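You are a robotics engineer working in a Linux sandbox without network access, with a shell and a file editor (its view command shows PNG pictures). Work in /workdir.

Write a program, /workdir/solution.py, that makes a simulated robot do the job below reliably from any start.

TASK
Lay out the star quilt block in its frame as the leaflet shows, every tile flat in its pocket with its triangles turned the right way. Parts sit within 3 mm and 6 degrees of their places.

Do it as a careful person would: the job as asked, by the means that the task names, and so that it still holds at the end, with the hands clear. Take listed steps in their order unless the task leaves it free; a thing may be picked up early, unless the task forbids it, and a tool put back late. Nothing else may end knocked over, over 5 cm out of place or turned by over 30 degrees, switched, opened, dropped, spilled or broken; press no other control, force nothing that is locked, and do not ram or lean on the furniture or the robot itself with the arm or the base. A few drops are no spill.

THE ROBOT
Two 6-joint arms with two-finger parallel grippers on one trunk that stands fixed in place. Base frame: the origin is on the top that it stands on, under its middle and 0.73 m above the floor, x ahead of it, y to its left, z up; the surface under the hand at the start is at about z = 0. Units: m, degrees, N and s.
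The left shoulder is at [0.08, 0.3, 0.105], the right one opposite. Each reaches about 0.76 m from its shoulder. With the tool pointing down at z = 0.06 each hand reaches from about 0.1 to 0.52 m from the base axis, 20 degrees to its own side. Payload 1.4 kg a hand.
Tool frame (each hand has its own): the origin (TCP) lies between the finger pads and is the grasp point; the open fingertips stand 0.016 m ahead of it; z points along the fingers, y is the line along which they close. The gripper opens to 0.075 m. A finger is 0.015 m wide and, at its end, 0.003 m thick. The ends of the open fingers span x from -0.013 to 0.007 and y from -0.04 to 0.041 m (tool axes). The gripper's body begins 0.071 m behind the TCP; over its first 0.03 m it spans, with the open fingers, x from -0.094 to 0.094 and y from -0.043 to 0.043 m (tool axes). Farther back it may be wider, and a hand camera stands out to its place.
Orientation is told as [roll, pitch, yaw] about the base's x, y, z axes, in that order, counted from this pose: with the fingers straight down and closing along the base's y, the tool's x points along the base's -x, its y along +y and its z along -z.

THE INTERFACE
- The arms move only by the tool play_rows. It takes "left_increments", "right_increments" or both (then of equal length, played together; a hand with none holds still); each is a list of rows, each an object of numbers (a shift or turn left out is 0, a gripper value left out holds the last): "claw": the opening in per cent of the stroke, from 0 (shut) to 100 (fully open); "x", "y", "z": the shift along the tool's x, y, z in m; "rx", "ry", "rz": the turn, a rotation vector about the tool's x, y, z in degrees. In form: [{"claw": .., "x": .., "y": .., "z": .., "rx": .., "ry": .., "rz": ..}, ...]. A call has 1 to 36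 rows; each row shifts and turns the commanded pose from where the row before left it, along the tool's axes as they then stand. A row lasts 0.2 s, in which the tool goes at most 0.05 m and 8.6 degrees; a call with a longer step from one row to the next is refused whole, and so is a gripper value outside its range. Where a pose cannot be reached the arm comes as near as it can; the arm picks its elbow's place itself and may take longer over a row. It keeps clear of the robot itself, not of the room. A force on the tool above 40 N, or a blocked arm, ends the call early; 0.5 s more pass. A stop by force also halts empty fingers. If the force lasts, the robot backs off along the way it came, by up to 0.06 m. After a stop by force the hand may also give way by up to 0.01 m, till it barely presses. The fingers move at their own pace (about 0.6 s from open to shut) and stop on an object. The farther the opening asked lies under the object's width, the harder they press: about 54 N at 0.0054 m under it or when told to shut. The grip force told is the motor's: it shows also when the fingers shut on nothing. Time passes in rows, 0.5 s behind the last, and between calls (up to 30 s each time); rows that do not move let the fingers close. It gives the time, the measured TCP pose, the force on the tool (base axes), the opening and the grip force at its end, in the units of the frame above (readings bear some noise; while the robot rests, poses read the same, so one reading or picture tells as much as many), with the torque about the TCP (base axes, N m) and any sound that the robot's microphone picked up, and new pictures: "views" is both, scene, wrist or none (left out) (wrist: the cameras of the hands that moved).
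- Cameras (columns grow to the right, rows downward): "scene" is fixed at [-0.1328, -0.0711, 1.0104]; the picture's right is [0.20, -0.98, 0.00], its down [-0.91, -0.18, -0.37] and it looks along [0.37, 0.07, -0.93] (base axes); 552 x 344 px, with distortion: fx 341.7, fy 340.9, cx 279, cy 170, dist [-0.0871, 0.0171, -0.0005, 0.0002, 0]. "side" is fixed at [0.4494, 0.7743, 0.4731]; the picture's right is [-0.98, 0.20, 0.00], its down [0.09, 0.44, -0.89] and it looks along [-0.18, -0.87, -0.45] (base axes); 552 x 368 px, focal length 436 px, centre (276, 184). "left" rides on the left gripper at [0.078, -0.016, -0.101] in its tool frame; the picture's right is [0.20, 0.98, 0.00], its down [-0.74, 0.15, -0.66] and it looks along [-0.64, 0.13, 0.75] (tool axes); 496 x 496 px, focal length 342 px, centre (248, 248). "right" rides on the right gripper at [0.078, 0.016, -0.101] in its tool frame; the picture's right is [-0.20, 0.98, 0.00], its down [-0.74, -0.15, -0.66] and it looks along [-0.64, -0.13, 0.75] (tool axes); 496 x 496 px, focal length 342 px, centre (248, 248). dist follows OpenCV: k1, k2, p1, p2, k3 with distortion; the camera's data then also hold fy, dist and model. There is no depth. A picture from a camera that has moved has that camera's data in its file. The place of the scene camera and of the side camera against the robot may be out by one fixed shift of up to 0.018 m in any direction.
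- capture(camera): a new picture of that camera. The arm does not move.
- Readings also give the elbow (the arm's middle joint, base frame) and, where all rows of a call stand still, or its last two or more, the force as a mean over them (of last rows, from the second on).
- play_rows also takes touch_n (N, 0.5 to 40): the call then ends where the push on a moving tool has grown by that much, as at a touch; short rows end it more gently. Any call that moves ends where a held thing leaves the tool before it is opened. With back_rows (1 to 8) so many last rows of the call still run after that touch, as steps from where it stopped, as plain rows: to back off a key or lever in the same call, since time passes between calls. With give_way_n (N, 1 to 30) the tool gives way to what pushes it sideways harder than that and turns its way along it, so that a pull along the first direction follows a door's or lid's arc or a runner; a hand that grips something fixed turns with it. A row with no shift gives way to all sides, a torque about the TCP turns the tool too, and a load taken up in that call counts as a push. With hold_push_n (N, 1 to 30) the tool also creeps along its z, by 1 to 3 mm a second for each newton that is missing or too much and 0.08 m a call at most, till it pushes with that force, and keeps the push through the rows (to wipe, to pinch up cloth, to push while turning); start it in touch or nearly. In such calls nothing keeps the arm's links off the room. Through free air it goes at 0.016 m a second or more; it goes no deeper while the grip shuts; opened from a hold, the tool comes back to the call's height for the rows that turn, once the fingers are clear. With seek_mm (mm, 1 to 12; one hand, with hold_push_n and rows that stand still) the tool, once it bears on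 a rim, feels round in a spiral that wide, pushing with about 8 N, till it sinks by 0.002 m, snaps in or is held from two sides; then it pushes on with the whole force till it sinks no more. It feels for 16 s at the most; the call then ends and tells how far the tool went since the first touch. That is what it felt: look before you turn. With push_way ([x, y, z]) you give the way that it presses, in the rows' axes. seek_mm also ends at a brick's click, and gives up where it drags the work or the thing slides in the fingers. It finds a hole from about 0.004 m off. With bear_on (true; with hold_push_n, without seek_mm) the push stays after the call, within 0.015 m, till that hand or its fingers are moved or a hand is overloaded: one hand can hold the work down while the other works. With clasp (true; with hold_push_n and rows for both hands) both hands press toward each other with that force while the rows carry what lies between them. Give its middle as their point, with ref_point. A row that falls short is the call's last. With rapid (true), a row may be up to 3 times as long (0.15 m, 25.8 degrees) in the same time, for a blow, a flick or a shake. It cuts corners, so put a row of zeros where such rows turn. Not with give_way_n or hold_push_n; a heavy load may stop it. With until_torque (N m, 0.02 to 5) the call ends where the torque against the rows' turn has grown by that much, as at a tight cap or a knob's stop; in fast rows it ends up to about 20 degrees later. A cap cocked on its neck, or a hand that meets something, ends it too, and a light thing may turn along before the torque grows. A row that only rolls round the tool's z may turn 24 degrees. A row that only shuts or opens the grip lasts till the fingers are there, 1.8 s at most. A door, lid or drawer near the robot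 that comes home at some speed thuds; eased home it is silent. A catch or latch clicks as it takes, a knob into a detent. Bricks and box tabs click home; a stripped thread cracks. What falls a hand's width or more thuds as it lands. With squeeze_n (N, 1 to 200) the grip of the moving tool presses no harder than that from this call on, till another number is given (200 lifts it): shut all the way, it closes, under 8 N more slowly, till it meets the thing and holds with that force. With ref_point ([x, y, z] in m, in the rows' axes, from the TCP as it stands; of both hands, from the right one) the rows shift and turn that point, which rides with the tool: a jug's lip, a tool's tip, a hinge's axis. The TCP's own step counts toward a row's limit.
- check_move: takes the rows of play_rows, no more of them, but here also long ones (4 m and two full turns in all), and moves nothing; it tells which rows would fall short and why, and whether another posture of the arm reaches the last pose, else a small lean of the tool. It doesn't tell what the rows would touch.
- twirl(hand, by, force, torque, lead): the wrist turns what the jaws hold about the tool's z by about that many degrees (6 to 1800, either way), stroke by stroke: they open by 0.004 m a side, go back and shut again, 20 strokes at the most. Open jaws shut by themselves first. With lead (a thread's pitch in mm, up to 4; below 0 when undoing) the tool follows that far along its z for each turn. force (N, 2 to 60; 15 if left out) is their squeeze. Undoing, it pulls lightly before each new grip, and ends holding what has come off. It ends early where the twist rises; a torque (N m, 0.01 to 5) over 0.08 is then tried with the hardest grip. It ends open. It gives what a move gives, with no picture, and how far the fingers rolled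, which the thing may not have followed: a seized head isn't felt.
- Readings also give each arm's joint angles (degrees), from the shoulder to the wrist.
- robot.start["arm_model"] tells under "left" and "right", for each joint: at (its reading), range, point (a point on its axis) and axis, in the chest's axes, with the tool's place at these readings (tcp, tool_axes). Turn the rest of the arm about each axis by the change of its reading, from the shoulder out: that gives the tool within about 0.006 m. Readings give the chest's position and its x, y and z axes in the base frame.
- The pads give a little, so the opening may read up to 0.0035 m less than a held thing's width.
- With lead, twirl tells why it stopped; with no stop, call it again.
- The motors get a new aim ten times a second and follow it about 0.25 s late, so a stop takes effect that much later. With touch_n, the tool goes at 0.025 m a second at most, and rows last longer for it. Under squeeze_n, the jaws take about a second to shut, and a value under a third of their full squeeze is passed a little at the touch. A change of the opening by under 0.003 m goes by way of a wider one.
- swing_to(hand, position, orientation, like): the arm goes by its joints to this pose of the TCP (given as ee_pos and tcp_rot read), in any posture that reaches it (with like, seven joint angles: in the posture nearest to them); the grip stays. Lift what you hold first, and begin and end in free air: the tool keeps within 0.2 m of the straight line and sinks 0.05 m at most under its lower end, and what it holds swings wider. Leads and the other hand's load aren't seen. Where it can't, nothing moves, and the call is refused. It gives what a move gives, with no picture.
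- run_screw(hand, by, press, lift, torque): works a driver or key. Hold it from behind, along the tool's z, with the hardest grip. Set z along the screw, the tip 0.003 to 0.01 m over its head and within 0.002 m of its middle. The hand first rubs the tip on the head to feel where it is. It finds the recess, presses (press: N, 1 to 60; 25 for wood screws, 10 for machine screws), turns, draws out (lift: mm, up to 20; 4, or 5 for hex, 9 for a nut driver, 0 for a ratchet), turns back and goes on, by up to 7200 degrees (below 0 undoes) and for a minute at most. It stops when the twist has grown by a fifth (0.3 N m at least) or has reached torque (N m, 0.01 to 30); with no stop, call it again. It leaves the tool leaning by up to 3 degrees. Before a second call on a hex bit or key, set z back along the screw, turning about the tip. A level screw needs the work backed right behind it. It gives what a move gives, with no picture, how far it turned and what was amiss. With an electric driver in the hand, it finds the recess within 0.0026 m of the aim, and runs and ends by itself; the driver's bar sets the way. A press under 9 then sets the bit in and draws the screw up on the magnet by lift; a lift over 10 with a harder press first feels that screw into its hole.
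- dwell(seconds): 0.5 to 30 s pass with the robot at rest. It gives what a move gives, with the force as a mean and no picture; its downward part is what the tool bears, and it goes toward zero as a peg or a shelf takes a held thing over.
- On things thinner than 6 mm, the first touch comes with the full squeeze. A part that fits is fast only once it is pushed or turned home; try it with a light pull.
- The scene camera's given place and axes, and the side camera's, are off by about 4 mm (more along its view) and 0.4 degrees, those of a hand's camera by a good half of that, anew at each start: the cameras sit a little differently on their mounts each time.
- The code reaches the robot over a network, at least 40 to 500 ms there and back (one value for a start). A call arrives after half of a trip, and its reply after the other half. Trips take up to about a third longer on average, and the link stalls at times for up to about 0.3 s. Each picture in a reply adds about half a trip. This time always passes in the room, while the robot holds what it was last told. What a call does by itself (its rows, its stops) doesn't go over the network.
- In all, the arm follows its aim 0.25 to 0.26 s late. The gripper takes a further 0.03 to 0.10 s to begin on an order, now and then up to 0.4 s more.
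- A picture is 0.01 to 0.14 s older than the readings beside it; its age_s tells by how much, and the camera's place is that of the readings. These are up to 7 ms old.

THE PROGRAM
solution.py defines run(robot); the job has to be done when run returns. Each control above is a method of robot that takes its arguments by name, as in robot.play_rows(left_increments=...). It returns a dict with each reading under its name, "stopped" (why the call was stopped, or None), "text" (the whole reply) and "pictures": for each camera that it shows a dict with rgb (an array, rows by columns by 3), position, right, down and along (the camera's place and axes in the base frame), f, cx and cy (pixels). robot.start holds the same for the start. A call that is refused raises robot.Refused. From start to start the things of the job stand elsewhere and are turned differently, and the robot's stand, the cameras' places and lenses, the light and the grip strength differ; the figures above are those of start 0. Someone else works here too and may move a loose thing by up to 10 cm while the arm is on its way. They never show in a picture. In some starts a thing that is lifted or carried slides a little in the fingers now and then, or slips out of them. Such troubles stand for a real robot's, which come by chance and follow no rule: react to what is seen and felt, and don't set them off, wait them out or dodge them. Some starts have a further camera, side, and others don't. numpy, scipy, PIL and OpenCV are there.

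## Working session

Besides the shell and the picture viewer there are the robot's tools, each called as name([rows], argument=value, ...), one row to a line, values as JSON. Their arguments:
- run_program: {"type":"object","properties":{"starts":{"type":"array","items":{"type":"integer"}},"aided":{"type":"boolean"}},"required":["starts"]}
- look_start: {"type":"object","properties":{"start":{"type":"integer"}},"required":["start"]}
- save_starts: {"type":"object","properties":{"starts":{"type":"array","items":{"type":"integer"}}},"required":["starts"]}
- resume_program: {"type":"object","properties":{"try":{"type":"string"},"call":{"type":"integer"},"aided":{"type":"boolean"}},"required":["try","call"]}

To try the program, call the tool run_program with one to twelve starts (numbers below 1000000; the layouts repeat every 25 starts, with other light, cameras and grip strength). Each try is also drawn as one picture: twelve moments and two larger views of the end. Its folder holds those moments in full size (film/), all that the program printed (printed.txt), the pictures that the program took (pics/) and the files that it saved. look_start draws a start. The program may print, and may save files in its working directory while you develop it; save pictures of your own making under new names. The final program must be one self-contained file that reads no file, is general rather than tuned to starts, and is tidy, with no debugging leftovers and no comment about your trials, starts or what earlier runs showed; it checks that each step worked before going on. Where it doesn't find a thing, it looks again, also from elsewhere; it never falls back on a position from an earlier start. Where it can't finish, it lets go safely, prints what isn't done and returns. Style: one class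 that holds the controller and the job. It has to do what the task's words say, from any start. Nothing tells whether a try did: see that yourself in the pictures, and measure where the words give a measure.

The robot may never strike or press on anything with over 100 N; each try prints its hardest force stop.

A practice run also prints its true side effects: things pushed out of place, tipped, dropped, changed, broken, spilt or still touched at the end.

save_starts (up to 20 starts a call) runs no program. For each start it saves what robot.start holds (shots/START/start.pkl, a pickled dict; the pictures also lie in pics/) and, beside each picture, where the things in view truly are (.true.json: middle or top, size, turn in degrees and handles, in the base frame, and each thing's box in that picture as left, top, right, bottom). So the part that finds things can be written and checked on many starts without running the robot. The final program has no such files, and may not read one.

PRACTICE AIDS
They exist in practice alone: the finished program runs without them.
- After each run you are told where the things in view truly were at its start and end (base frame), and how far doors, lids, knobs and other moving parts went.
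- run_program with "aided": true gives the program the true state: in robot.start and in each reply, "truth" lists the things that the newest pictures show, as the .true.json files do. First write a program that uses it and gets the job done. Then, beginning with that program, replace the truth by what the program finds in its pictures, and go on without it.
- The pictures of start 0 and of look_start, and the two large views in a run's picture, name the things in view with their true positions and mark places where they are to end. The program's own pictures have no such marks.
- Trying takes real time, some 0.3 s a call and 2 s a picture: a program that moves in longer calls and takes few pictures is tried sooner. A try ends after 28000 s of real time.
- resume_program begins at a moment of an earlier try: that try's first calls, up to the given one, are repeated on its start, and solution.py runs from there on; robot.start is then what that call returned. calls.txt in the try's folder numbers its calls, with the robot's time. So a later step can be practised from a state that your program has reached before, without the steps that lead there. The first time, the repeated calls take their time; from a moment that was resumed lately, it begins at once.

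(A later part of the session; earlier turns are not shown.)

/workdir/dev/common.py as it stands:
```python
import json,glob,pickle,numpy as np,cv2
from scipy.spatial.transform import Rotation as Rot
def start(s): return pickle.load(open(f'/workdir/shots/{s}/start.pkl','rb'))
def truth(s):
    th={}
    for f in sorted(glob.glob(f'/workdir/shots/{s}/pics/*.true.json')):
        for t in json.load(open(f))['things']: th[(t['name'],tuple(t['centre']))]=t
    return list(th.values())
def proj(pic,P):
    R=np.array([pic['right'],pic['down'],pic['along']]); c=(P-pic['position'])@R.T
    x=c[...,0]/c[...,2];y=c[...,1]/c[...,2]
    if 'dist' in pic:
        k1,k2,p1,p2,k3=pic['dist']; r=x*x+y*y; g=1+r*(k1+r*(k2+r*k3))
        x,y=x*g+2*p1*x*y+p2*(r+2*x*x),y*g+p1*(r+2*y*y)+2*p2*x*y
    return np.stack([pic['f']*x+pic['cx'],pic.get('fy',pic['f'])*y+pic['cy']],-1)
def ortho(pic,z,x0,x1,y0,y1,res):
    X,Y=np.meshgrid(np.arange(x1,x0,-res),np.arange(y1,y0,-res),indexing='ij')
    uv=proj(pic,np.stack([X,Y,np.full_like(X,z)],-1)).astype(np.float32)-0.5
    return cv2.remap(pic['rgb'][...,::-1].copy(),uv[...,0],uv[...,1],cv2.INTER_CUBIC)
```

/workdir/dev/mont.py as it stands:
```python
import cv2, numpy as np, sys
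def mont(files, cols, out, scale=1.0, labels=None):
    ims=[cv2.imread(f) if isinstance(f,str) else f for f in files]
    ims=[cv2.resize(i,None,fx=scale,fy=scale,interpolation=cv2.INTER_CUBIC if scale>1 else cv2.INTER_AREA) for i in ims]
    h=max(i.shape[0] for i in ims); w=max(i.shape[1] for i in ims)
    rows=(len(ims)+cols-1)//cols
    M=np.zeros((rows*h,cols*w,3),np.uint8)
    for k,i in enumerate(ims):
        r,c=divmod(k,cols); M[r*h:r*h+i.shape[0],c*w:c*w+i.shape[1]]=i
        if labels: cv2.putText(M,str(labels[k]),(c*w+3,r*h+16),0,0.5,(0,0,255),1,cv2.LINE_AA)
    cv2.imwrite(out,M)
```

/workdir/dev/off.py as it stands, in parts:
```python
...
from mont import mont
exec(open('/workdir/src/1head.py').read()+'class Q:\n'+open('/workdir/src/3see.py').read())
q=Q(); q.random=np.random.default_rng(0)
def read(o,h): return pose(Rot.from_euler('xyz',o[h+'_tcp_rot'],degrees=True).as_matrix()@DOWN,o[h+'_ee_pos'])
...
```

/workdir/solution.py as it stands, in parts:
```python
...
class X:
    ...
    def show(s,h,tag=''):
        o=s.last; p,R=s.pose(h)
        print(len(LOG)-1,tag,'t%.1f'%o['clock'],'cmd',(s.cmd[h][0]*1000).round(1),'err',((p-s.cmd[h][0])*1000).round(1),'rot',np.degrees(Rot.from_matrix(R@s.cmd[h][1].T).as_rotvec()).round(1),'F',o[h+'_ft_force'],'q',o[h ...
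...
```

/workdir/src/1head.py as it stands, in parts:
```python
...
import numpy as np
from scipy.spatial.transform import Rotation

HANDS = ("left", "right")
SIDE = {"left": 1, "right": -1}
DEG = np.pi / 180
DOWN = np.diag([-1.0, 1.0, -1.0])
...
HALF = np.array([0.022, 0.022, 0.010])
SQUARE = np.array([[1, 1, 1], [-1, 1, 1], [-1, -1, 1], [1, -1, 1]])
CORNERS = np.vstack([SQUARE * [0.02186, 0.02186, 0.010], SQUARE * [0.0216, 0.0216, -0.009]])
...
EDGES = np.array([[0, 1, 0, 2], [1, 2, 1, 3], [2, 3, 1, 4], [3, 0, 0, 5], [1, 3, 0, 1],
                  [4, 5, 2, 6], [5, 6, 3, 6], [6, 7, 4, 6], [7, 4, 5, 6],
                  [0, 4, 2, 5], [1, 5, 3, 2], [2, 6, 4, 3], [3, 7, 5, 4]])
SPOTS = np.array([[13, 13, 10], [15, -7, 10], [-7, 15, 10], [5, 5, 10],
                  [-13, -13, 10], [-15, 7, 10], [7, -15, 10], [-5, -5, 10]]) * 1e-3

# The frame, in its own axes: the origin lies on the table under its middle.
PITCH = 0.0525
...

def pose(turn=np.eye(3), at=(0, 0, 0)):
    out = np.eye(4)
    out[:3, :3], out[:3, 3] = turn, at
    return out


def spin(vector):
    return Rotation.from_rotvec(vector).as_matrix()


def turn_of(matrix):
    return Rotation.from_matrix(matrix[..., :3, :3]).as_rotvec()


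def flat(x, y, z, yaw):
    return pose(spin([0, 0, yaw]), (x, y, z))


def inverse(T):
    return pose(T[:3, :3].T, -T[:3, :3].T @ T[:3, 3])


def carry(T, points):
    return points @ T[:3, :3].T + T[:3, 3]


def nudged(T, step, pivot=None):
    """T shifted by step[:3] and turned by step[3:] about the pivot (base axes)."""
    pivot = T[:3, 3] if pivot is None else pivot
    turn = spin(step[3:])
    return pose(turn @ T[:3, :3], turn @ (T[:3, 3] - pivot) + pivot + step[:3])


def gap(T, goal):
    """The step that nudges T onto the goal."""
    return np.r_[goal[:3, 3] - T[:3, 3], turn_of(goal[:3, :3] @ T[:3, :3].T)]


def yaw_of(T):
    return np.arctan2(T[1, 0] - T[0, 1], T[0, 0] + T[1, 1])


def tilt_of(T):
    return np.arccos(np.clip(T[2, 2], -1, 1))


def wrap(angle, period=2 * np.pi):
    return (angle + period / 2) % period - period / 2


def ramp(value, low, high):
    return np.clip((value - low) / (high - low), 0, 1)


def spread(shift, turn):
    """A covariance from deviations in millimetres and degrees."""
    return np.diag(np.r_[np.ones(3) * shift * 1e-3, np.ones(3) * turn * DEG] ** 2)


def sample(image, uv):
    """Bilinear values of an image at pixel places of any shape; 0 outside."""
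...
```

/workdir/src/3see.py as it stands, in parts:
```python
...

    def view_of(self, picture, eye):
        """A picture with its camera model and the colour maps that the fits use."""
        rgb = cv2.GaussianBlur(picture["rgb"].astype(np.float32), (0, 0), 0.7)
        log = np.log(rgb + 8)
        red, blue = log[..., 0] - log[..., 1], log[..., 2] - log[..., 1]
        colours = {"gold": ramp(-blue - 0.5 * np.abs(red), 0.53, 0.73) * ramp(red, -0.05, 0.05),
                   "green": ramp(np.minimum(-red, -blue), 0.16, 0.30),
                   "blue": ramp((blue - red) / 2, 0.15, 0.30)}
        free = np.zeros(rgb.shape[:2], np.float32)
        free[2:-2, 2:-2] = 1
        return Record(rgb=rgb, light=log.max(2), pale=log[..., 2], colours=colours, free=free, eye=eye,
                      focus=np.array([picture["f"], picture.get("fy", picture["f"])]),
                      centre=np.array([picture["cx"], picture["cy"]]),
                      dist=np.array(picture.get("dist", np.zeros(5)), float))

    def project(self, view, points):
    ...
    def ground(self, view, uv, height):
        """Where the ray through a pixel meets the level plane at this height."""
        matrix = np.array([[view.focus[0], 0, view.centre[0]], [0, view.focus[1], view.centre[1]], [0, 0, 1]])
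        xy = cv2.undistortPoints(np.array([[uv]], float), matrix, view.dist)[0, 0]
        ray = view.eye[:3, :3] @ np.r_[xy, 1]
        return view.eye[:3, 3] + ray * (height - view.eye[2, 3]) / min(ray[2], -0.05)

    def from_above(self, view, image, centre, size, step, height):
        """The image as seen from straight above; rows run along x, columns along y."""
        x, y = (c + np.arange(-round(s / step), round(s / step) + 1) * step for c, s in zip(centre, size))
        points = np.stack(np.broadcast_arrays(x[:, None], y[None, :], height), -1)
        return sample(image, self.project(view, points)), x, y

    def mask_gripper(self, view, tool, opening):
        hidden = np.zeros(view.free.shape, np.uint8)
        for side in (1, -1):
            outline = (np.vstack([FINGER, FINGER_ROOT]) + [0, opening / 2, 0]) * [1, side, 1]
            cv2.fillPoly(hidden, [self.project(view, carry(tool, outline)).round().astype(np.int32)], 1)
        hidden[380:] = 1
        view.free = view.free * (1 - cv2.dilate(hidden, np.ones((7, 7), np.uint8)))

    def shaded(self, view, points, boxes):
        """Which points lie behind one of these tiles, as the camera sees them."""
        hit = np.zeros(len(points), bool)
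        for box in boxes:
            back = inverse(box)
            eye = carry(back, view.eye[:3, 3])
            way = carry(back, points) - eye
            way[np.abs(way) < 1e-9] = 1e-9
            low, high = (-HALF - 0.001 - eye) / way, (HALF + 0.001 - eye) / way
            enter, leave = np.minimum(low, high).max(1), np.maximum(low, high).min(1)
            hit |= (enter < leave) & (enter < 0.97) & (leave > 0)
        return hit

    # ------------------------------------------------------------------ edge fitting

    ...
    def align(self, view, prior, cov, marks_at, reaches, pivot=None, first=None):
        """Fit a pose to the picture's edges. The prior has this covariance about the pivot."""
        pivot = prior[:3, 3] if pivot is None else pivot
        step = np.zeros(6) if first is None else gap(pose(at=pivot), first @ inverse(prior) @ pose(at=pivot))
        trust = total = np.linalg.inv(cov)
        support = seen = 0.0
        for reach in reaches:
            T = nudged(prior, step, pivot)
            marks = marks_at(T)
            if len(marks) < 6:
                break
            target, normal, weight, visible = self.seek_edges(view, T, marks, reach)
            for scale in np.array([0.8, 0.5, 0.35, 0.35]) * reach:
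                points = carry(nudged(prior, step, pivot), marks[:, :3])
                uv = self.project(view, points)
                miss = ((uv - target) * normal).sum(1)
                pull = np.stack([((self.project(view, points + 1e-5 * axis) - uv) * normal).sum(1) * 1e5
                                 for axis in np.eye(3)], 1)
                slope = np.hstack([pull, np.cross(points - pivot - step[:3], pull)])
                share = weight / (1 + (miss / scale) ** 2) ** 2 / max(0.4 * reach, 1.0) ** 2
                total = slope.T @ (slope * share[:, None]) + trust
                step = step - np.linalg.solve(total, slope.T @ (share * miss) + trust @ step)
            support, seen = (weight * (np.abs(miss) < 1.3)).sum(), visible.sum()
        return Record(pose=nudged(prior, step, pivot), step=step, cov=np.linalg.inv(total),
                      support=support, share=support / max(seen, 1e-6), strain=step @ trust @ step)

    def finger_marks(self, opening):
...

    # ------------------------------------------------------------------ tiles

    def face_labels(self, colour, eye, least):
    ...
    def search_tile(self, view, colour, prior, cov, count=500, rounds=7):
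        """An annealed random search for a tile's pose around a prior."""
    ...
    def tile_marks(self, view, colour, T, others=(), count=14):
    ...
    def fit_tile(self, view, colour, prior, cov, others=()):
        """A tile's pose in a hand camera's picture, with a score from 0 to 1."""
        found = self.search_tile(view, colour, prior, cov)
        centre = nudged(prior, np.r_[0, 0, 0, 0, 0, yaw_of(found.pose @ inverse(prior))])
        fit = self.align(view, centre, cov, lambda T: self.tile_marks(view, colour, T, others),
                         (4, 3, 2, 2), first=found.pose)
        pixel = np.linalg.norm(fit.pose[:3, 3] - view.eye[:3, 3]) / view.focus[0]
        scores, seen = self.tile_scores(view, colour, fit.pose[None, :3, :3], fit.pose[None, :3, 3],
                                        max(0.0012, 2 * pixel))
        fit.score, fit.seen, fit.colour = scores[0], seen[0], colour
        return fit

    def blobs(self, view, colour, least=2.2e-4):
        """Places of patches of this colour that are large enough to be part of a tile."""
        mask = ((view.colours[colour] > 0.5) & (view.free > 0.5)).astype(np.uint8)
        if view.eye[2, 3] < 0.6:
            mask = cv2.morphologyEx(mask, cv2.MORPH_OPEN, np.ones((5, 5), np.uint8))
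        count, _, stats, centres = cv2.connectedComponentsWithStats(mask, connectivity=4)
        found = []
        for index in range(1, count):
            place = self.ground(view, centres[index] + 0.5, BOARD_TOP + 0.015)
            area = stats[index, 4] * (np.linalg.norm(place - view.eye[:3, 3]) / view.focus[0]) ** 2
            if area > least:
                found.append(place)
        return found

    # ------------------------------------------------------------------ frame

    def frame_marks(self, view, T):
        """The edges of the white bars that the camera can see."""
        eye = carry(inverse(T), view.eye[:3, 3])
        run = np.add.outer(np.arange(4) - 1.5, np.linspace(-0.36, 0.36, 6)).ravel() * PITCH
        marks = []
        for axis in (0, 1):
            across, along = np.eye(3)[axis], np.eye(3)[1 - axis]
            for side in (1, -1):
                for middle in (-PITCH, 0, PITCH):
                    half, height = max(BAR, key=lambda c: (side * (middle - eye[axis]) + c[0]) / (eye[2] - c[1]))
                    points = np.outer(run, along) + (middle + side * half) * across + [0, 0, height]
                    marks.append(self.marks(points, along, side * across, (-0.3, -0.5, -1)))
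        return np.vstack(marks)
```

View /workdir/view/a.png

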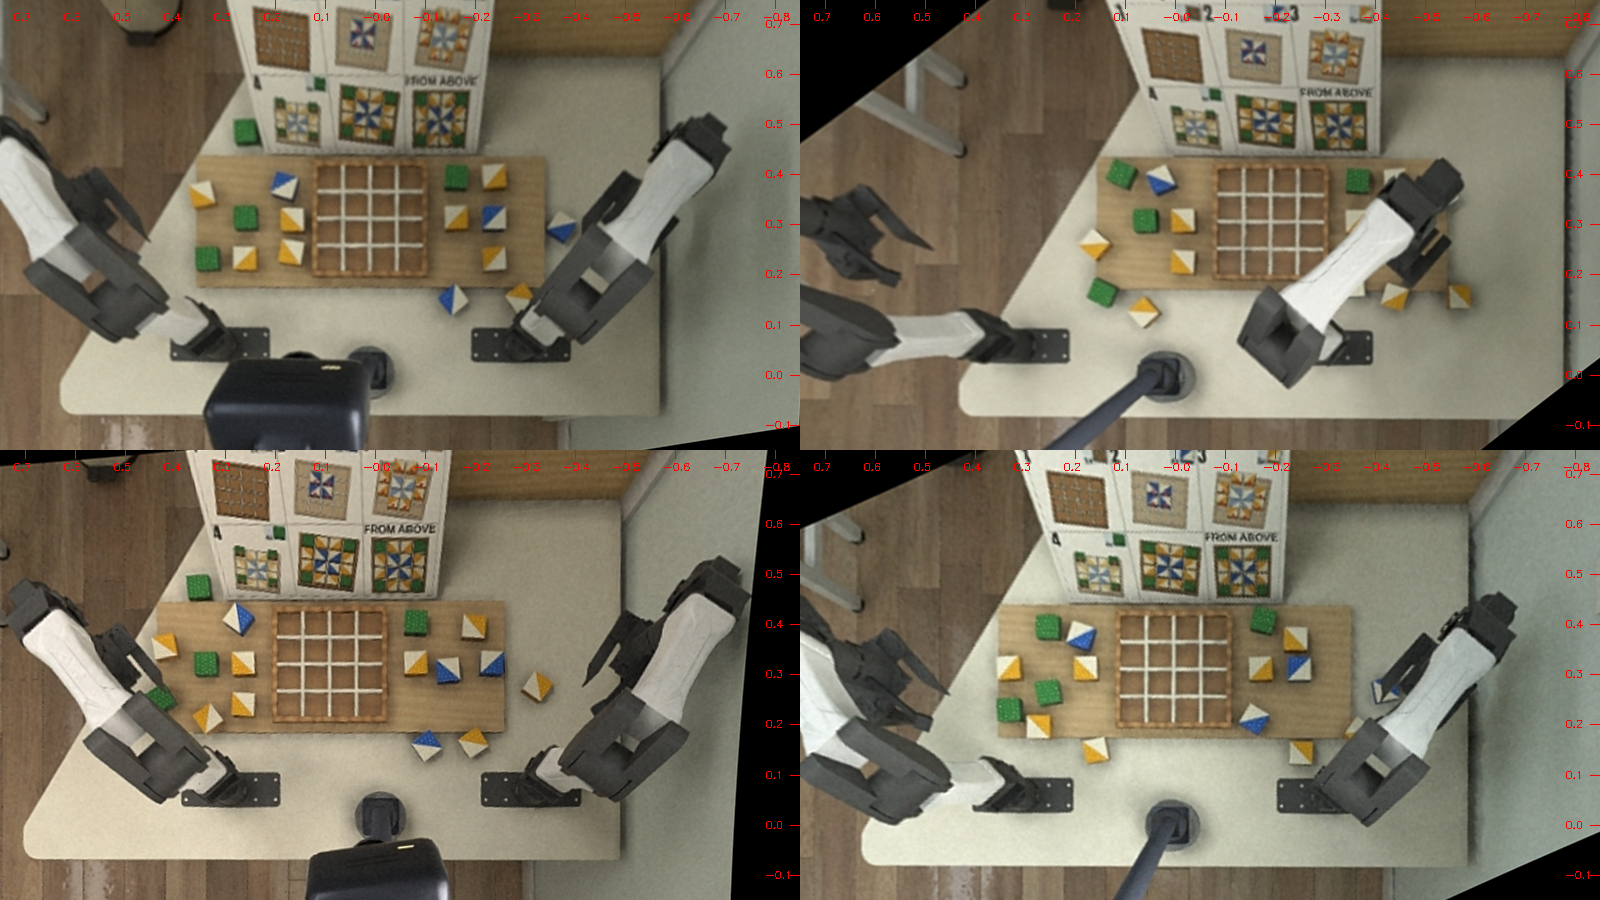

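```bash
cd /workdir
python - <<'E'
p='/workdir/src/1head.py'; s=open(p).read()
old=s[s.index("# The frame, in its own axes"):s.index("def pose(")]
new='''# The frame and its surroundings, in the frame's axes: the origin lies on the table under its middle.
PITCH = 0.0525
BAR = ((0.0036, 0.0246), (0.0026, 0.0258))
FRAME_BOX = np.array([0.1125, 0.1125, 0.026])
BOARD_BOX = np.array([0.125, 0.335, 0.011])
SEAT = 0.029
LEAFLET_FOOT, LEAFLET_SLOPE, LEAFLET_HALF, LEAFLET_TOP = 0.128, 0.6, 0.215, 0.27
BACK_WALL, SIDE_WALL = 0.33, -0.58

# The leaflet's block, far row first: each tile's colour and where its coloured corner points.
PATTERN = (("green NW", "gold SW", "gold SE", "green NW"),
           ("gold NE", "blue NE", "blue SE", "gold NW"),
           ("gold SE", "blue NW", "blue SW", "gold SW"),
           ("green NW", "gold NW", "gold NE", "green NW"))
QUARTERS = {"NW": 0, "SW": 1, "SE": 2, "NE": 3}
COLOURS = ("blue", "gold", "green")

# The hand camera, the outline of one shut finger and the hand's hull, in tool axes.
CAMERA_AT = np.array([0.0782, -0.0163, -0.1002])
CAMERA_AXES = np.array([[0.2030, 0.9792, 0.0], [-0.7386, 0.1531, -0.6565], [-0.6429, 0.1333, 0.7543]])
FINGER = np.array([[6.6, 21.7, -46.3], [6.5, 7.2, -11.7], [6.4, 2.4, 15.7],
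                   [5.4, 0.0, 15.5], [-7.1, 0.0, 14.9], [-45.2, 1.8, -29.9]]) * 1e-3
FINGER_ROOT = np.array([[-70, 2, -60], [7, 0, -66], [7, 26, -66]]) * 1e-3
FINGER_HULL = np.array([[6.5, 2.4, 15.5], [-7, 1.5, 15], [0, 0, 15.5], [6.5, 4.2, 5], [-15, 2, 5],
                        [6.5, 7, -12], [-23, 3, -4], [-33, 3, -15], [-45, 4, -30], [-58, 4, -36],
                        [-70, 5, -42], [-82, 5, -47], [-94, 6, -52], [7, 26, -60], [-45, 20, -60]]) * 1e-3
BODY_HULL = np.array([[-94, 43, -71], [-94, 15, -71], [94, 30, -90], [94, 0, -90], [50, 20, -110]]) * 1e-3
WRIST = np.array([-0.044, 0, 0])
FINGERTIP = 0.0155
STROKE = 0.075

# The arms. What is learnt of each: joint offsets, sag of three joints, the camera's turn,
# and a joint error that is forgotten as the joint moves on.
JOINTS = [0, 1, 3, 4, 5, 6]
BACKLASH = np.array([0.14, 0.04, 0.02, 0.04, 0.03, 0.06]) * DEG
ARM_DOUBT = np.r_[[2.0] * 6, [3.0] * 3, [0.25] * 3, 0.08, 0.3, 0.3, 0.3, 0.12, 0.12] * DEG
ARM_MEMORY = np.r_[[np.inf] * 12, 1, 15, 15, 15, 1, 1] * DEG
FRAME_DOUBT = np.array([0.015, 0.015, 2 * DEG])
MAST = np.array([0.0, 0.0])

# The height of the fingertips and of a held tile's middle on the way.
CARRY = 0.068
NEVER = 1000.0


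'''
s=s.replace(old,new)
s=s.replace('''def pose(turn=np.eye(3), at=(0, 0, 0)):
    out = np.eye(4)
    out[:3, :3], out[:3, 3] = turn, at
    return out
''','''def pose(turn=np.eye(3), at=(0, 0, 0)):
    out = np.tile(np.eye(4), np.shape(turn)[:-2] + (1, 1))
    out[..., :3, :3], out[..., :3, 3] = turn, at
    return out
''')
s=s.replace('''    return points @ T[:3, :3].T + T[:3, 3]
''','''    if T.ndim > 2:
        return points @ T[:, :3, :3].transpose(0, 2, 1) + T[:, None, :3, 3]
    return points @ T[:3, :3].T + T[:3, 3]


def raised(T, height):
    out = T.copy()
    out[..., 2, 3] += height
    return out
''')
s=s.replace('''    return np.r_[goal[:3, 3] - T[:3, 3], turn_of(goal[:3, :3] @ T[:3, :3].T)]
''','''    turn = turn_of(goal[..., :3, :3] @ np.swapaxes(T[..., :3, :3], -1, -2))
    return np.concatenate([goal[..., :3, 3] - T[..., :3, 3], turn], -1)


def apart(A, B):
    """The level distance between two poses."""
    return np.linalg.norm(A[..., :2, 3] - B[..., :2, 3], axis=-1)
''')
s=s.replace("np.arctan2(T[1, 0] - T[0, 1], T[0, 0] + T[1, 1])","np.arctan2(T[..., 1, 0] - T[..., 0, 1], T[..., 0, 0] + T[..., 1, 1])")
s=s.replace('''def spread(shift''','''def above_box(points, half):
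    """The distance from a box that is open downwards; negative inside."""
    out = np.concatenate([np.abs(points[..., :2]), points[..., 2:]], -1) - half
    return np.linalg.norm(np.maximum(out, 0), axis=-1) + np.minimum(out.max(-1), 0)


def spread(shift''')
open(p,'w').write(s)
E
cat > src/2arm.py <<'E'

class QuiltBlock:
    """The controller and the job."""

    def __init__(self, robot):
        self.robot = robot
        self.random = np.random.default_rng(0)
        self.arms = [self.new_arm(hand, index) for index, hand in enumerate(HANDS)]
        self.belief = np.zeros(2 * len(ARM_DOUBT) + 3)
        self.doubt = np.diag(np.r_[ARM_DOUBT, ARM_DOUBT, FRAME_DOUBT] ** 2)
        self.bench = None
        self.tiles, self.duds = [], []
        self.pockets = [self.new_pocket(row, column) for row in range(4) for column in range(4)]
        self.grasps = self.new_grasps()
        self.note(robot.start)
        for arm in self.arms:
            arm.aim = arm.read
            self.fit_mount(arm, robot.start["pictures"][arm.hand])

    # ------------------------------------------------------------------ arm model

    def new_arm(self, hand, index):
        start = self.robot.start
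        model = start["arm_model"][hand]
        chest = pose(Rotation.from_matrix(np.transpose(start["chest axes"])).as_matrix(), start["chest position"])
        axes = np.array(model["axis"])[JOINTS] @ chest[:3, :3].T
        mirror = np.array([1, SIDE[hand], 1])
        camera = Rotation.from_matrix((CAMERA_AXES * mirror).T * [SIDE[hand], 1, 1]).as_matrix()
        return Record(hand=hand, part=slice(index * len(ARM_DOUBT), (index + 1) * len(ARM_DOUBT)),
                      zero=np.radians(model["at"])[JOINTS], limits=np.radians(model["range"])[JOINTS],
                      points=carry(chest, np.array(model["point"])[JOINTS]),
                      axes=axes / np.linalg.norm(axes, axis=1, keepdims=True),
                      home=chest @ pose(Rotation.from_matrix(np.transpose(model["tool_axes"])).as_matrix(),
                                        model["tcp"]),
                      joints=np.radians(model["at"])[JOINTS], slack=np.zeros(6),
                      bracket=pose(camera, CAMERA_AT * mirror), mount=pose(camera, CAMERA_AT * mirror),
                      mount_support=0, looks=0, held=None, parked=False)

    def forward(self, arm, joints):
        """Tool poses, Jacobians and joint places for rows of joint angles."""
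        chain, axes, points = pose(np.tile(np.eye(3), (len(joints), 1, 1))), [], []
        for axis, point, angle in zip(arm.axes, arm.points, (joints - arm.zero).T):
            axes.append(chain[:, :3, :3] @ axis)
            points.append(carry(chain, point)[:, 0] if False else chain[:, :3, :3] @ point + chain[:, :3, 3])
            turn = spin(np.outer(angle, axis))
            chain = chain @ pose(turn, point - turn @ point)
        tools, axes, points = chain @ arm.home, np.stack(axes, 1), np.stack(points, 1)
        jacobians = np.concatenate([np.cross(axes, tools[:, None, :3, 3] - points), axes], 2)
        return tools, jacobians.transpose(0, 2, 1), points

    def error_slopes(self, arm, joints):
        """How each learnt figure moves the true tool away from the read one."""
        tools, jacobians, points = self.forward(arm, joints)
        ends = np.concatenate([points[:, 1:4], tools[:, None, :3, 3]], 1)
        masses = (ends[:, 1:] + ends[:, :-1]) / 2
        loads = [(np.cross(masses[:, k:] - ends[:, k, None], [0, 0, -1]).sum(1) * jacobians[:, 3:, k + 1]).sum(1)
                 for k in range(3)]
        camera = np.concatenate([np.zeros((len(joints), 3, 3)), tools[:, :3, :3]], 1)
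        return np.concatenate([jacobians, jacobians[:, :, 1:4] * np.stack(loads, 1)[:, None], camera, jacobians], 2)

    def remembered(self, arm, joints):
        """The share of each learnt figure that still holds at these joint angles."""
        return np.exp(-np.tile(np.abs(joints - arm.joints), 3) / ARM_MEMORY)

    def errors(self, arm, joints):
        """The steps from read to true tool poses at these joint angles."""
        figures = self.belief[arm.part] * self.remembered(arm, joints)
        return np.einsum("nij,nj->ni", self.error_slopes(arm, joints), figures)

    def tool(self, arm):
        """Where the hand truly is, as far as is known."""
        slopes = self.error_slopes(arm, arm.joints[None])[0]
        return nudged(arm.read, slopes @ self.belief[arm.part] + slopes[:, :6] @ arm.slack)

    def polar(self, arm, T):
        """A tool pose as the wrist's radius and bearing, the height, the roll and the lean."""
        wrist = T[..., :3, :3] @ WRIST + T[..., :3, 3] - arm.points[0]
        bearing, yaw = np.arctan2(wrist[..., 1], wrist[..., 0]), yaw_of(T[..., :3, :3] @ DOWN)
        lean = turn_of(spin(np.multiply.outer(-yaw, [0, 0, 1])) @ T[..., :3, :3] @ DOWN)
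        return np.stack([np.hypot(wrist[..., 0], wrist[..., 1]), bearing, T[..., 2, 3],
                         wrap(yaw - bearing), lean[..., 0], lean[..., 1]], -1)

    def from_polar(self, arm, values):
        radius, bearing, height, roll, *lean = values
        turn = spin([0, 0, bearing + roll]) @ spin([*lean, 0]) @ DOWN
        at = (arm.points[0] - turn @ WRIST)[:2] + radius * np.array([np.cos(bearing), np.sin(bearing)])
        return pose(turn, (*at, height))

    def solve(self, arm, goals):
        """Joint readings that put the hand truly at these poses, and their room to the joint limits."""
        away = self.polar(arm, goals) - self.polar(arm, arm.home)
        joints = np.tile(arm.zero, (len(goals), 1))
        joints[:, 0] += away[:, 1] * np.sign(arm.axes[0, 2])
        joints[:, 5] += away[:, 3] * np.sign(arm.axes[5, 2])
        for _ in range(9):
            tools, jacobians, _ = self.forward(arm, joints)
            miss, across = gap(tools, goals), jacobians.transpose(0, 2, 1)
            damped = np.linalg.solve(across @ jacobians + 1e-5 * np.eye(6), across)
            step = np.einsum("nij,nj->ni", damped, miss)
            joints += step * np.minimum(1, 0.5 / (np.abs(step).max(1, keepdims=True) + 1e-9))
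        joints -= np.einsum("nij,nj->ni", damped, self.errors(arm, joints))
        room = np.minimum(joints - arm.limits[:, 0], arm.limits[:, 1] - joints).min(1)
        return joints, np.where(np.abs(miss).max(1) < 0.002, room, -1)

    # ------------------------------------------------------------------ motion

    def note(self, reply):
        """Take in new readings."""
        for arm in self.arms:
            joints = np.radians(reply[arm.hand + "_joint angles"])[JOINTS]
            keep, fresh = np.ones(len(self.belief)), np.zeros(len(self.belief))
            keep[arm.part] = self.remembered(arm, joints)
            fresh[arm.part] = ARM_DOUBT ** 2 * (1 - keep[arm.part] ** 2)
            self.belief, self.doubt = self.belief * keep, self.doubt * np.outer(keep, keep) + np.diag(fresh)
            arm.slack = np.clip(arm.slack - (joints - arm.joints), -BACKLASH, BACKLASH)
            turn = Rotation.from_euler("xyz", reply[arm.hand + "_tcp_rot"], degrees=True).as_matrix()
            arm.joints, arm.read = joints, pose(turn @ DOWN, reply[arm.hand + "_ee_pos"])
            arm.opening = reply[arm.hand + "_width"]

    def rows(self, start, path, pace, twist):
        rows = []
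        for goal in path:
            step = inverse(start) @ goal
            turn = turn_of(step)
            count = int(max(np.linalg.norm(step[:3, 3]) / pace, np.linalg.norm(turn) / twist)) + 1
            for done in range(count):
                values = np.r_[spin(-turn * done / count) @ step[:3, 3], turn / DEG] / count
                rows.append(dict(zip(("x", "y", "z", "rx", "ry", "rz"), values.tolist())))
            start = goal
        return rows

    def play(self, arm, path, pace=0.03, opening=None):
        """Lead the commanded pose along a path. False if the arm was stopped or fell short."""
        rows = self.rows(arm.aim, path, pace, 7.5 * DEG)
        if opening is not None:
            rows[0]["claw"] = 100 * opening / STROKE
        arm.aim, arm.parked = path[-1], False
        for first in range(0, len(rows), 36):
            reply = self.robot.play_rows(**{arm.hand + "_increments": rows[first:first + 36]})
            self.note(reply)
            if reply["stopped"] or "out of reach" in reply["text"]:
                arm.aim = arm.read
                return False
        if np.linalg.norm(gap(arm.aim, arm.read)[:3]) > 0.03:
            arm.aim = arm.read
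        return True

    def set_grip(self, arm, opening):
        self.note(self.robot.play_rows(**{arm.hand + "_increments": [{"claw": 100 * opening / STROKE}]}))

    def shift(self, arm, step, pace=0.01, opening=None):
        return self.play(arm, [nudged(arm.aim, np.asarray(step, float))], pace, opening)

    def misfit(self, arm, goal, level, height, turn):
        """The step to a goal for the fingertips, and its size as a share of the tolerances."""
        tool = self.tool(arm)
        tip = pose(at=(0, 0, FINGERTIP))
        miss = gap(tool @ tip, goal @ tip)
        return gap(tool, goal), max(np.hypot(*miss[:2]) / level, abs(miss[2]) / height, np.abs(miss[3:]).max() / turn)

    def settle(self, arm, goal, level=0.001, height=0.0015, turn=1.0 * DEG, tries=7, opening=None):
        """Bring the hand to a near pose, working off what friction and sag leave."""
        for attempt in range(tries):
            step, size = self.misfit(arm, goal, level, height, turn)
            if size < 1 and opening is None:
                break
            if not self.shift(arm, step * (1 if size > 4 else 0.7), opening=opening):
                return False
            opening = None
        return self.misfit(arm, goal, level, height, turn)[1] < 2

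    def rise(self, arm, height=CARRY):
        """Lift the fingertips straight up to this height."""
        for _ in range(3):
            lack = height - carry(self.tool(arm), np.array([0, 0, FINGERTIP]))[2]
            if lack < 0.005 or not self.shift(arm, [0, 0, lack, 0, 0, 0], pace=0.015):
                break

    def route(self, arm, goal, then=()):
        """Commanded poses that swing the hand to a goal clear of the room and the robot, or None.
        The poses in `then` have to be open from there as well."""
        here = self.tool(arm)
        first, last = self.polar(arm, here), self.polar(arm, goal)
        need = min(0.012, self.room_around(arm, np.array([here, goal])).min() - 0.003)
        for low, high in ((0.22, 1.0), (0.25, 0.41), (0.27, 0.37), (0.29, 0.32), (0.26, 0.26)):
            corners = np.array([first, first, last, last])
            corners[1:3, 0] = np.clip(corners[1:3, 0], low, high)
            path = []
            for a, b in zip(corners, corners[1:]):
                turn = max(abs(b - a)[[1, 3, 4, 5]].max(), abs((b - a)[[1, 3]].sum()))
                count = int(np.ceil(max(abs(b - a)[[0, 2]].max() / 0.03, turn / (14 * DEG))))
                path += [self.from_polar(arm, values) for values in np.linspace(a, b, count + 1)[1:]]
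            path = np.array(path[:-1] + [goal] + list(then))
            joints, room = self.solve(arm, path)
            if room.min() < 0.5 * DEG or self.room_around(arm, path[:len(path) - len(then)]).min() < need:
                continue
            aims = [nudged(T, -error) for T, error in zip(path, self.errors(arm, joints))]
            rows = self.rows(arm.aim, aims[::-1][::1 + len(aims) // 37][::-1], 1.0, np.pi)
            if "fall short" not in self.robot.check_move(**{arm.hand + "_increments": rows})["text"]:
                return aims[:len(aims) - len(then)]
        return None

    def travel(self, arm, goal, then=(), opening=None):
        """Go to a pose above the work, with the other arm out of the way."""
        for other in self.arms:
            if other is not arm:
                self.park(other)
        self.rise(arm)
        path = self.route(arm, goal, then)
        return path is not None and self.play(arm, path, opening=opening)

    def park(self, arm):
        """Fold the arm up and away to its own side."""
        for bearing in (40, 25, 10, 0):
            goal = self.from_polar(arm, [0.23, SIDE[arm.hand] * bearing * DEG, 0.12, 0, 0, 0])
            if not arm.parked and self.room_around(arm, goal[None])[0] > 0.03:
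                self.rise(arm)
                path = self.route(arm, goal)
                arm.parked = path is not None and self.play(arm, path)

E
sed -i 's/carry(chain, point)\[:, 0\] if False else //' src/2arm.py
python - <<'E'
p='/workdir/src/3see.py'; s=open(p).read()
s=s.replace("share = weight / (1 + (miss / scale) ** 2) ** 2 / max(0.4 * reach, 1.0) ** 2","share = weight / (1 + (miss / scale) ** 2) ** 2 / max(0.5 * reach - 0.5, 0.5) ** 2")
s=s.replace("support=support, share=support / max(seen, 1e-6), strain","support=support, share=support / max(seen, 1e-6), lacking=seen - support,\n                      strain")
old=s[s.index("    def blobs("):s.index("    # ------------------------------------------------------------------ frame")]
s=s.replace(old,"")
s=s.replace('''        fit = self.align(view, centre, cov, lambda T: self.tile_marks(view, colour, T, others),
                         (4, 3, 2, 2), first=found.pose)
''','''        return self.refine_tile(view, colour, centre, cov, others, found.pose)

    def refine_tile(self, view, colour, prior, cov, others=(), first=None):
        fit = self.align(view, prior, cov, lambda T: self.tile_marks(view, colour, T, others),
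                         (4, 3, 2, 2), first=first)
''')
s=s.replace("        fit.score, fit.seen, fit.colour = scores[0], seen[0], colour\n","        fit.score, fit.seen = scores[0], seen[0]\n        fit.good = fit.score > 0.62 and fit.share > 0.55 and fit.seen > 0.7\n")
s=s.replace("def frame_marks(self, view, T):","def bar_marks(self, view, T):")
open(p,'w').write(s)
E
df -h /workdir | tail -1
```

```text
/dev/vda        252G  2.0G   80G   3% /
```

```bash
cd /workdir; python - <<'E'
p='src/3see.py'; s=open(p).read()
old=s[s.index("    def shaded("):s.index("    # ------------------------------------------------------------------ edge fitting")]
new='''    def blot(self, view, image, T, margin):
        """Clear from an image the outline of a tile, grown by a margin."""
        corners = carry(T, CORNERS + margin * np.sign(CORNERS))
        if ((corners - view.eye[:3, 3]) @ view.eye[:3, 2]).min() > 0.02:
            cv2.fillConvexPoly(image, cv2.convexHull(self.project(view, corners).round().astype(np.int32)), 0)

    def shaded(self, view, points, boxes):
        """Which points lie behind one of these boxes (pose, half size), as the camera sees them."""
        hit = np.zeros(len(points), bool)
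        for box, half in boxes:
            back = inverse(box)
            eye = carry(back, view.eye[:3, 3])
            way = carry(back, points) - eye
            way[np.abs(way) < 1e-9] = 1e-9
            low, high = (-half - 0.001 - eye) / way, (half + 0.001 - eye) / way
            enter, leave = np.minimum(low, high).max(1), np.maximum(low, high).min(1)
            hit |= (enter < leave) & (enter < 0.985) & (leave > 0)
        return hit

'''
s=s.replace(old,new)
s=s.replace('''    def view_of(self, picture, eye):
        """A picture with its camera model and the colour maps that the fits use."""
''','''    def view_of(self, picture, eye=None):
        """A picture with its camera model and the colour maps that the fits use."""
        if eye is None:
            axes = np.transpose([picture["right"], picture["down"], picture["along"]])
            eye = pose(Rotation.from_matrix(axes).as_matrix(), picture["position"])
''')
s=s.replace('''    # ------------------------------------------------------------------ tiles
''','''    def fit_mount(self, arm, picture):
        """Find where the camera sits on the hand from the fingers' outline; keep the best finding."""
        view, marks = self.view_of(picture, arm.bracket), self.finger_marks(arm.opening)
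        fit = self.align(view, np.eye(4), spread(2.5, 0.2), lambda T: marks, (12, 8, 5, 3, 2, 2),
                         pivot=arm.bracket[:3, 3])
        if fit.support > arm.mount_support:
            arm.mount, arm.mount_support = inverse(fit.pose) @ arm.bracket, fit.support
            view.eye = arm.mount
            self.mask_gripper(view, np.eye(4), arm.opening)
            arm.window = view

    # ------------------------------------------------------------------ tiles
''')
s=s.replace('''                    marks.append(self.marks(points, along, side * across, (-0.3, -0.5, -1)))
        return np.vstack(marks)
''','''                    marks.append(self.marks(points, along, side * across, (-0.3, -0.5, -1)))
        return np.vstack(marks)

    def find_frame(self, view):
        """The frame's pose in a picture from the scene camera, with a score from 0 to 1."""
        step = 0.003
        image, x, y = self.from_above(view, view.pale, (0.3, 0), (0.27, 0.54), step, BAR[0][1])
        image = np.clip(image - cv2.GaussianBlur(image, (0, 0), 5), -0.25, 0.25)
        grid = np.stack(np.meshgrid(*[np.arange(-38, 39) * step] * 2, [0], indexing="ij"), -1)[:, :, 0]
        best = Record(score=-1)
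        for yaw in np.arange(-42, 45, 3) * DEG:
            local = np.abs(grid @ spin([0, 0, yaw]))[..., :2]
            off = np.minimum(local, np.abs(local - PITCH)).min(-1)
            template = np.exp(-(off / 0.005) ** 2) * (local.max(-1) < 2 * PITCH)
            scores = cv2.matchTemplate(image, template.astype(np.float32), cv2.TM_CCOEFF_NORMED)
            row, column = np.unravel_index(scores.argmax(), scores.shape)
            if scores[row, column] > best.score:
                best = Record(score=scores[row, column], pose=flat(x[row + 38], y[column + 38], 0, yaw))
        best.pose = self.align(view, best.pose, spread([3, 3, 0.01], [0.01, 0.01, 2]),
                               lambda T: self.bar_marks(view, T), (2, 2, 2)).pose
        return best

''')
s=s.replace("mount_support=0","mount_support=-1")
open(p,'w').write(s)
p='src/2arm.py'; s=open(p).read(); s=s.replace("mount_support=0","mount_support=-1"); open(p,'w').write(s)
E
cat > src/4world.py <<'E'
    # ------------------------------------------------------------------ what is where

    def new_pocket(self, row, column):
        colour, corner = PATTERN[row][column].split()
        return Record(colour=colour, row=row, column=column, trouble=np.zeros((2, 4, len(STYLES))),
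                      seat=flat((1.5 - row) * PITCH, (1.5 - column) * PITCH, SEAT, QUARTERS[corner] * np.pi / 2))

    def new_tile(self, colour, T):
        tile = Record(colour=colour, pose=T, rough=True, pocket=None, seat=None, misses=0,
                      trouble=np.zeros((2, 4, len(STYLES))))
        self.tiles.append(tile)
        return tile

    def forget(self, tile):
        self.tiles = [other for other in self.tiles if other is not tile]

    def knows(self, tile):
        return any(other is tile for other in self.tiles)

    def frame(self):
        return flat(self.belief[-3], self.belief[-2], 0, self.belief[-1])

    def open_pockets(self, colour):
        return [pocket for pocket in self.pockets
                if pocket.colour == colour and not any(tile.pocket is pocket for tile in self.tiles)]

    def loose(self, colour=None):
        return [tile for tile in self.tiles if tile.pocket is None and colour in (None, tile.colour)]

    def lacking(self, colour):
        """How many tiles of this colour are neither placed nor known to lie somewhere."""
        held = [arm for arm in self.arms if arm.held and arm.held.colour == colour]
        return len(self.open_pockets(colour)) - len(self.loose(colour)) - len(held)

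    def update_tile(self, tile, T):
        """Record a tile's measured pose, and whether that is its place in the block."""
        if apart(tile.pose, T) > 0.015:
            tile.trouble[:] = 0
        level = flat(*T[:3, 3], yaw_of(T))
        tile.pose, tile.rough, tile.misses, tile.pocket = level if tilt_of(T) < 3.5 * DEG else T, False, 0, None
        for pocket in self.open_pockets(tile.colour):
            off = inverse(self.frame() @ pocket.seat) @ T
            turn = wrap(yaw_of(off), np.pi / 2 if tile.colour == "green" else 2 * np.pi)
            if np.abs(off[:3, 3]).max() < 0.0025 and abs(turn) < 4 * DEG and tilt_of(off) < 3.5 * DEG:
                x, y = np.clip(off[:2, 3], -0.0008, 0.0008)
                tile.pocket = pocket
                tile.seat = pocket.seat @ flat(x, y, 0, np.clip(turn, -1.5 * DEG, 1.5 * DEG))
                tile.pose = self.frame() @ tile.seat

    def boxes_near(self, T, skip=None):
        """What may hide a part of a tile at this pose."""
        return [(self.frame(), FRAME_BOX)] + [(tile.pose, HALF) for tile in self.tiles
                                              if tile is not skip and 0.02 < apart(tile.pose, T) < 0.1]

    def behind_leaflet(self, view, place):
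        eye, place = carry(inverse(self.bench), np.array([view.eye[:3, 3], place]))
        before, after = (point[0] - LEAFLET_FOOT - LEAFLET_SLOPE * point[2] for point in (eye, place))
        return after > 0 > before and abs((eye + (place - eye) * before / (before - after))[1]) < LEAFLET_HALF + 0.005

    def patches(self, view, colour):
        """Places where this colour shows and no known tile accounts for it, the largest first."""
        mask = ((view.colours[colour] > 0.5) & (view.free > 0.5)).astype(np.uint8)
        near = view.eye[2, 3] < 0.6
        if near:
            mask = cv2.morphologyEx(mask, cv2.MORPH_OPEN, np.ones((5, 5), np.uint8))
        for _ in range(12):
            for tile in self.tiles:
                if tile.colour == colour:
                    self.blot(view, mask, tile.pose, 0.008 if tile.rough else 0.005)
            count, _, stats, centres = cv2.connectedComponentsWithStats(mask, connectivity=4)
            found = []
            for index in range(1, count):
                place = self.ground(view, centres[index] + 0.5, 0.027)
                distance = np.linalg.norm(place - view.eye[:3, 3])
                area = stats[index, cv2.CC_STAT_AREA] * (distance / view.focus[0]) ** 2
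                reach = min(np.hypot(*(place - arm.points[0])[:2]) for arm in self.arms)
                if (area > 2.2e-4 and reach < 0.56 and place[0] > 0.04 and (distance < 0.34 or not near)
                        and not self.behind_leaflet(view, place)):
                    found.append((area, tuple(place)))
            if not found:
                return
            place = max(found)[1]
            yield flat(place[0], place[1], 0.019, 0)
            self.blot(view, mask, flat(place[0], place[1], 0.019, 0), 0)

    def add_rough(self, colour, T):
        """Remember a likely tile, unless the place is taken or has proved empty."""
        taken = any(apart(tile.pose, T) < 0.035 for tile in self.tiles)
        if not taken and not any(dud == colour and apart(place, T) < 0.02 for dud, place in self.duds):
            self.new_tile(colour, T)

    def survey(self, picture):
        """Add the tiles that a picture from the scene camera shows."""
        view = self.view_of(picture)
        view.eye = self.scene_fix @ view.eye
        for colour in COLOURS:
            for place in self.patches(view, colour):
                found = self.search_tile(view, colour, place, spread([9, 9, 0.1], [0.1, 0.1, 150]))
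                if found.score > 0.4:
                    self.add_rough(colour, found.pose)

    def frame_marks(self, view, frame):
        """The visible edges of the bars and of the placed tiles' tops, in the frame's axes."""
        bars = self.bar_marks(view, frame)
        near = [tile for tile in self.tiles if apart(tile.pose, frame) < 0.2]
        marks = [bars[~self.shaded(view, carry(frame, bars[:, :3]), [(tile.pose, HALF) for tile in near])]]
        for index, tile in enumerate(near):
            if tile.pocket:
                own = self.tile_marks(view, tile.colour, tile.pose, count=6)
                own = own[own[:, 2] > HALF[2] - 1e-4]
                own[:, :9] = (own[:, :9].reshape(-1, 3) @ tile.seat[:3, :3].T).reshape(-1, 9)
                own[:, :3] += tile.seat[:3, 3]
                own[own[:, 13] >= 0, 13] += len(EDGES) * index
                marks.append(own)
        marks = np.vstack(marks)
        uv = self.project(view, carry(frame, marks[:, :3]))
        return marks[(np.abs(uv - view.centre) < 2 * view.centre).all(1)]

    def match_frame(self, view, cov, pivot):
        """Fit the frame to a hand camera's picture. When unsure, try many starts and whole-pocket shifts."""
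        frame = self.frame()
        marks = self.frame_marks(view, frame)

        def fit(first, reaches):
            return self.align(view, frame, cov, lambda T: marks, reaches, pivot, first)

        def merit(found):
            return found.support - 0.7 * found.lacking - found.strain

        if max(cov[0, 0], cov[1, 1]) < 0.003 ** 2:
            return max((fit(frame, (5, 3, 2, 2)), fit(frame, (12, 7, 4, 2, 2))), key=merit)
        starts = self.random.multivariate_normal(np.zeros(6), cov, 12) * np.linspace(0, 1, 12)[:, None]
        best = max((fit(nudged(frame, step, pivot), (22, 14, 8, 4, 2, 2)) for step in starts), key=merit)
        for _ in range(2):
            best = max((fit(best.pose @ flat(x, y, 0, 0), (8, 4, 2, 2))
                        for x in (0, -PITCH, PITCH) for y in (0, -PITCH, PITCH)), key=merit)
        return best

    def locate(self, arm, view):
        """Learn the hand's true pose and the frame's from a picture. False if the frame does not show."""
        pivot = self.tool(arm)[:3, 3]
        slopes = np.zeros((6, len(self.belief)))
        slopes[:, arm.part] = -self.error_slopes(arm, arm.joints[None])[0]
        slopes[:2, -3:-1] = np.eye(2)
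        slopes[:, -1] = *np.cross([0, 0, 1], pivot - self.frame()[:3, 3]), 0, 0, 1
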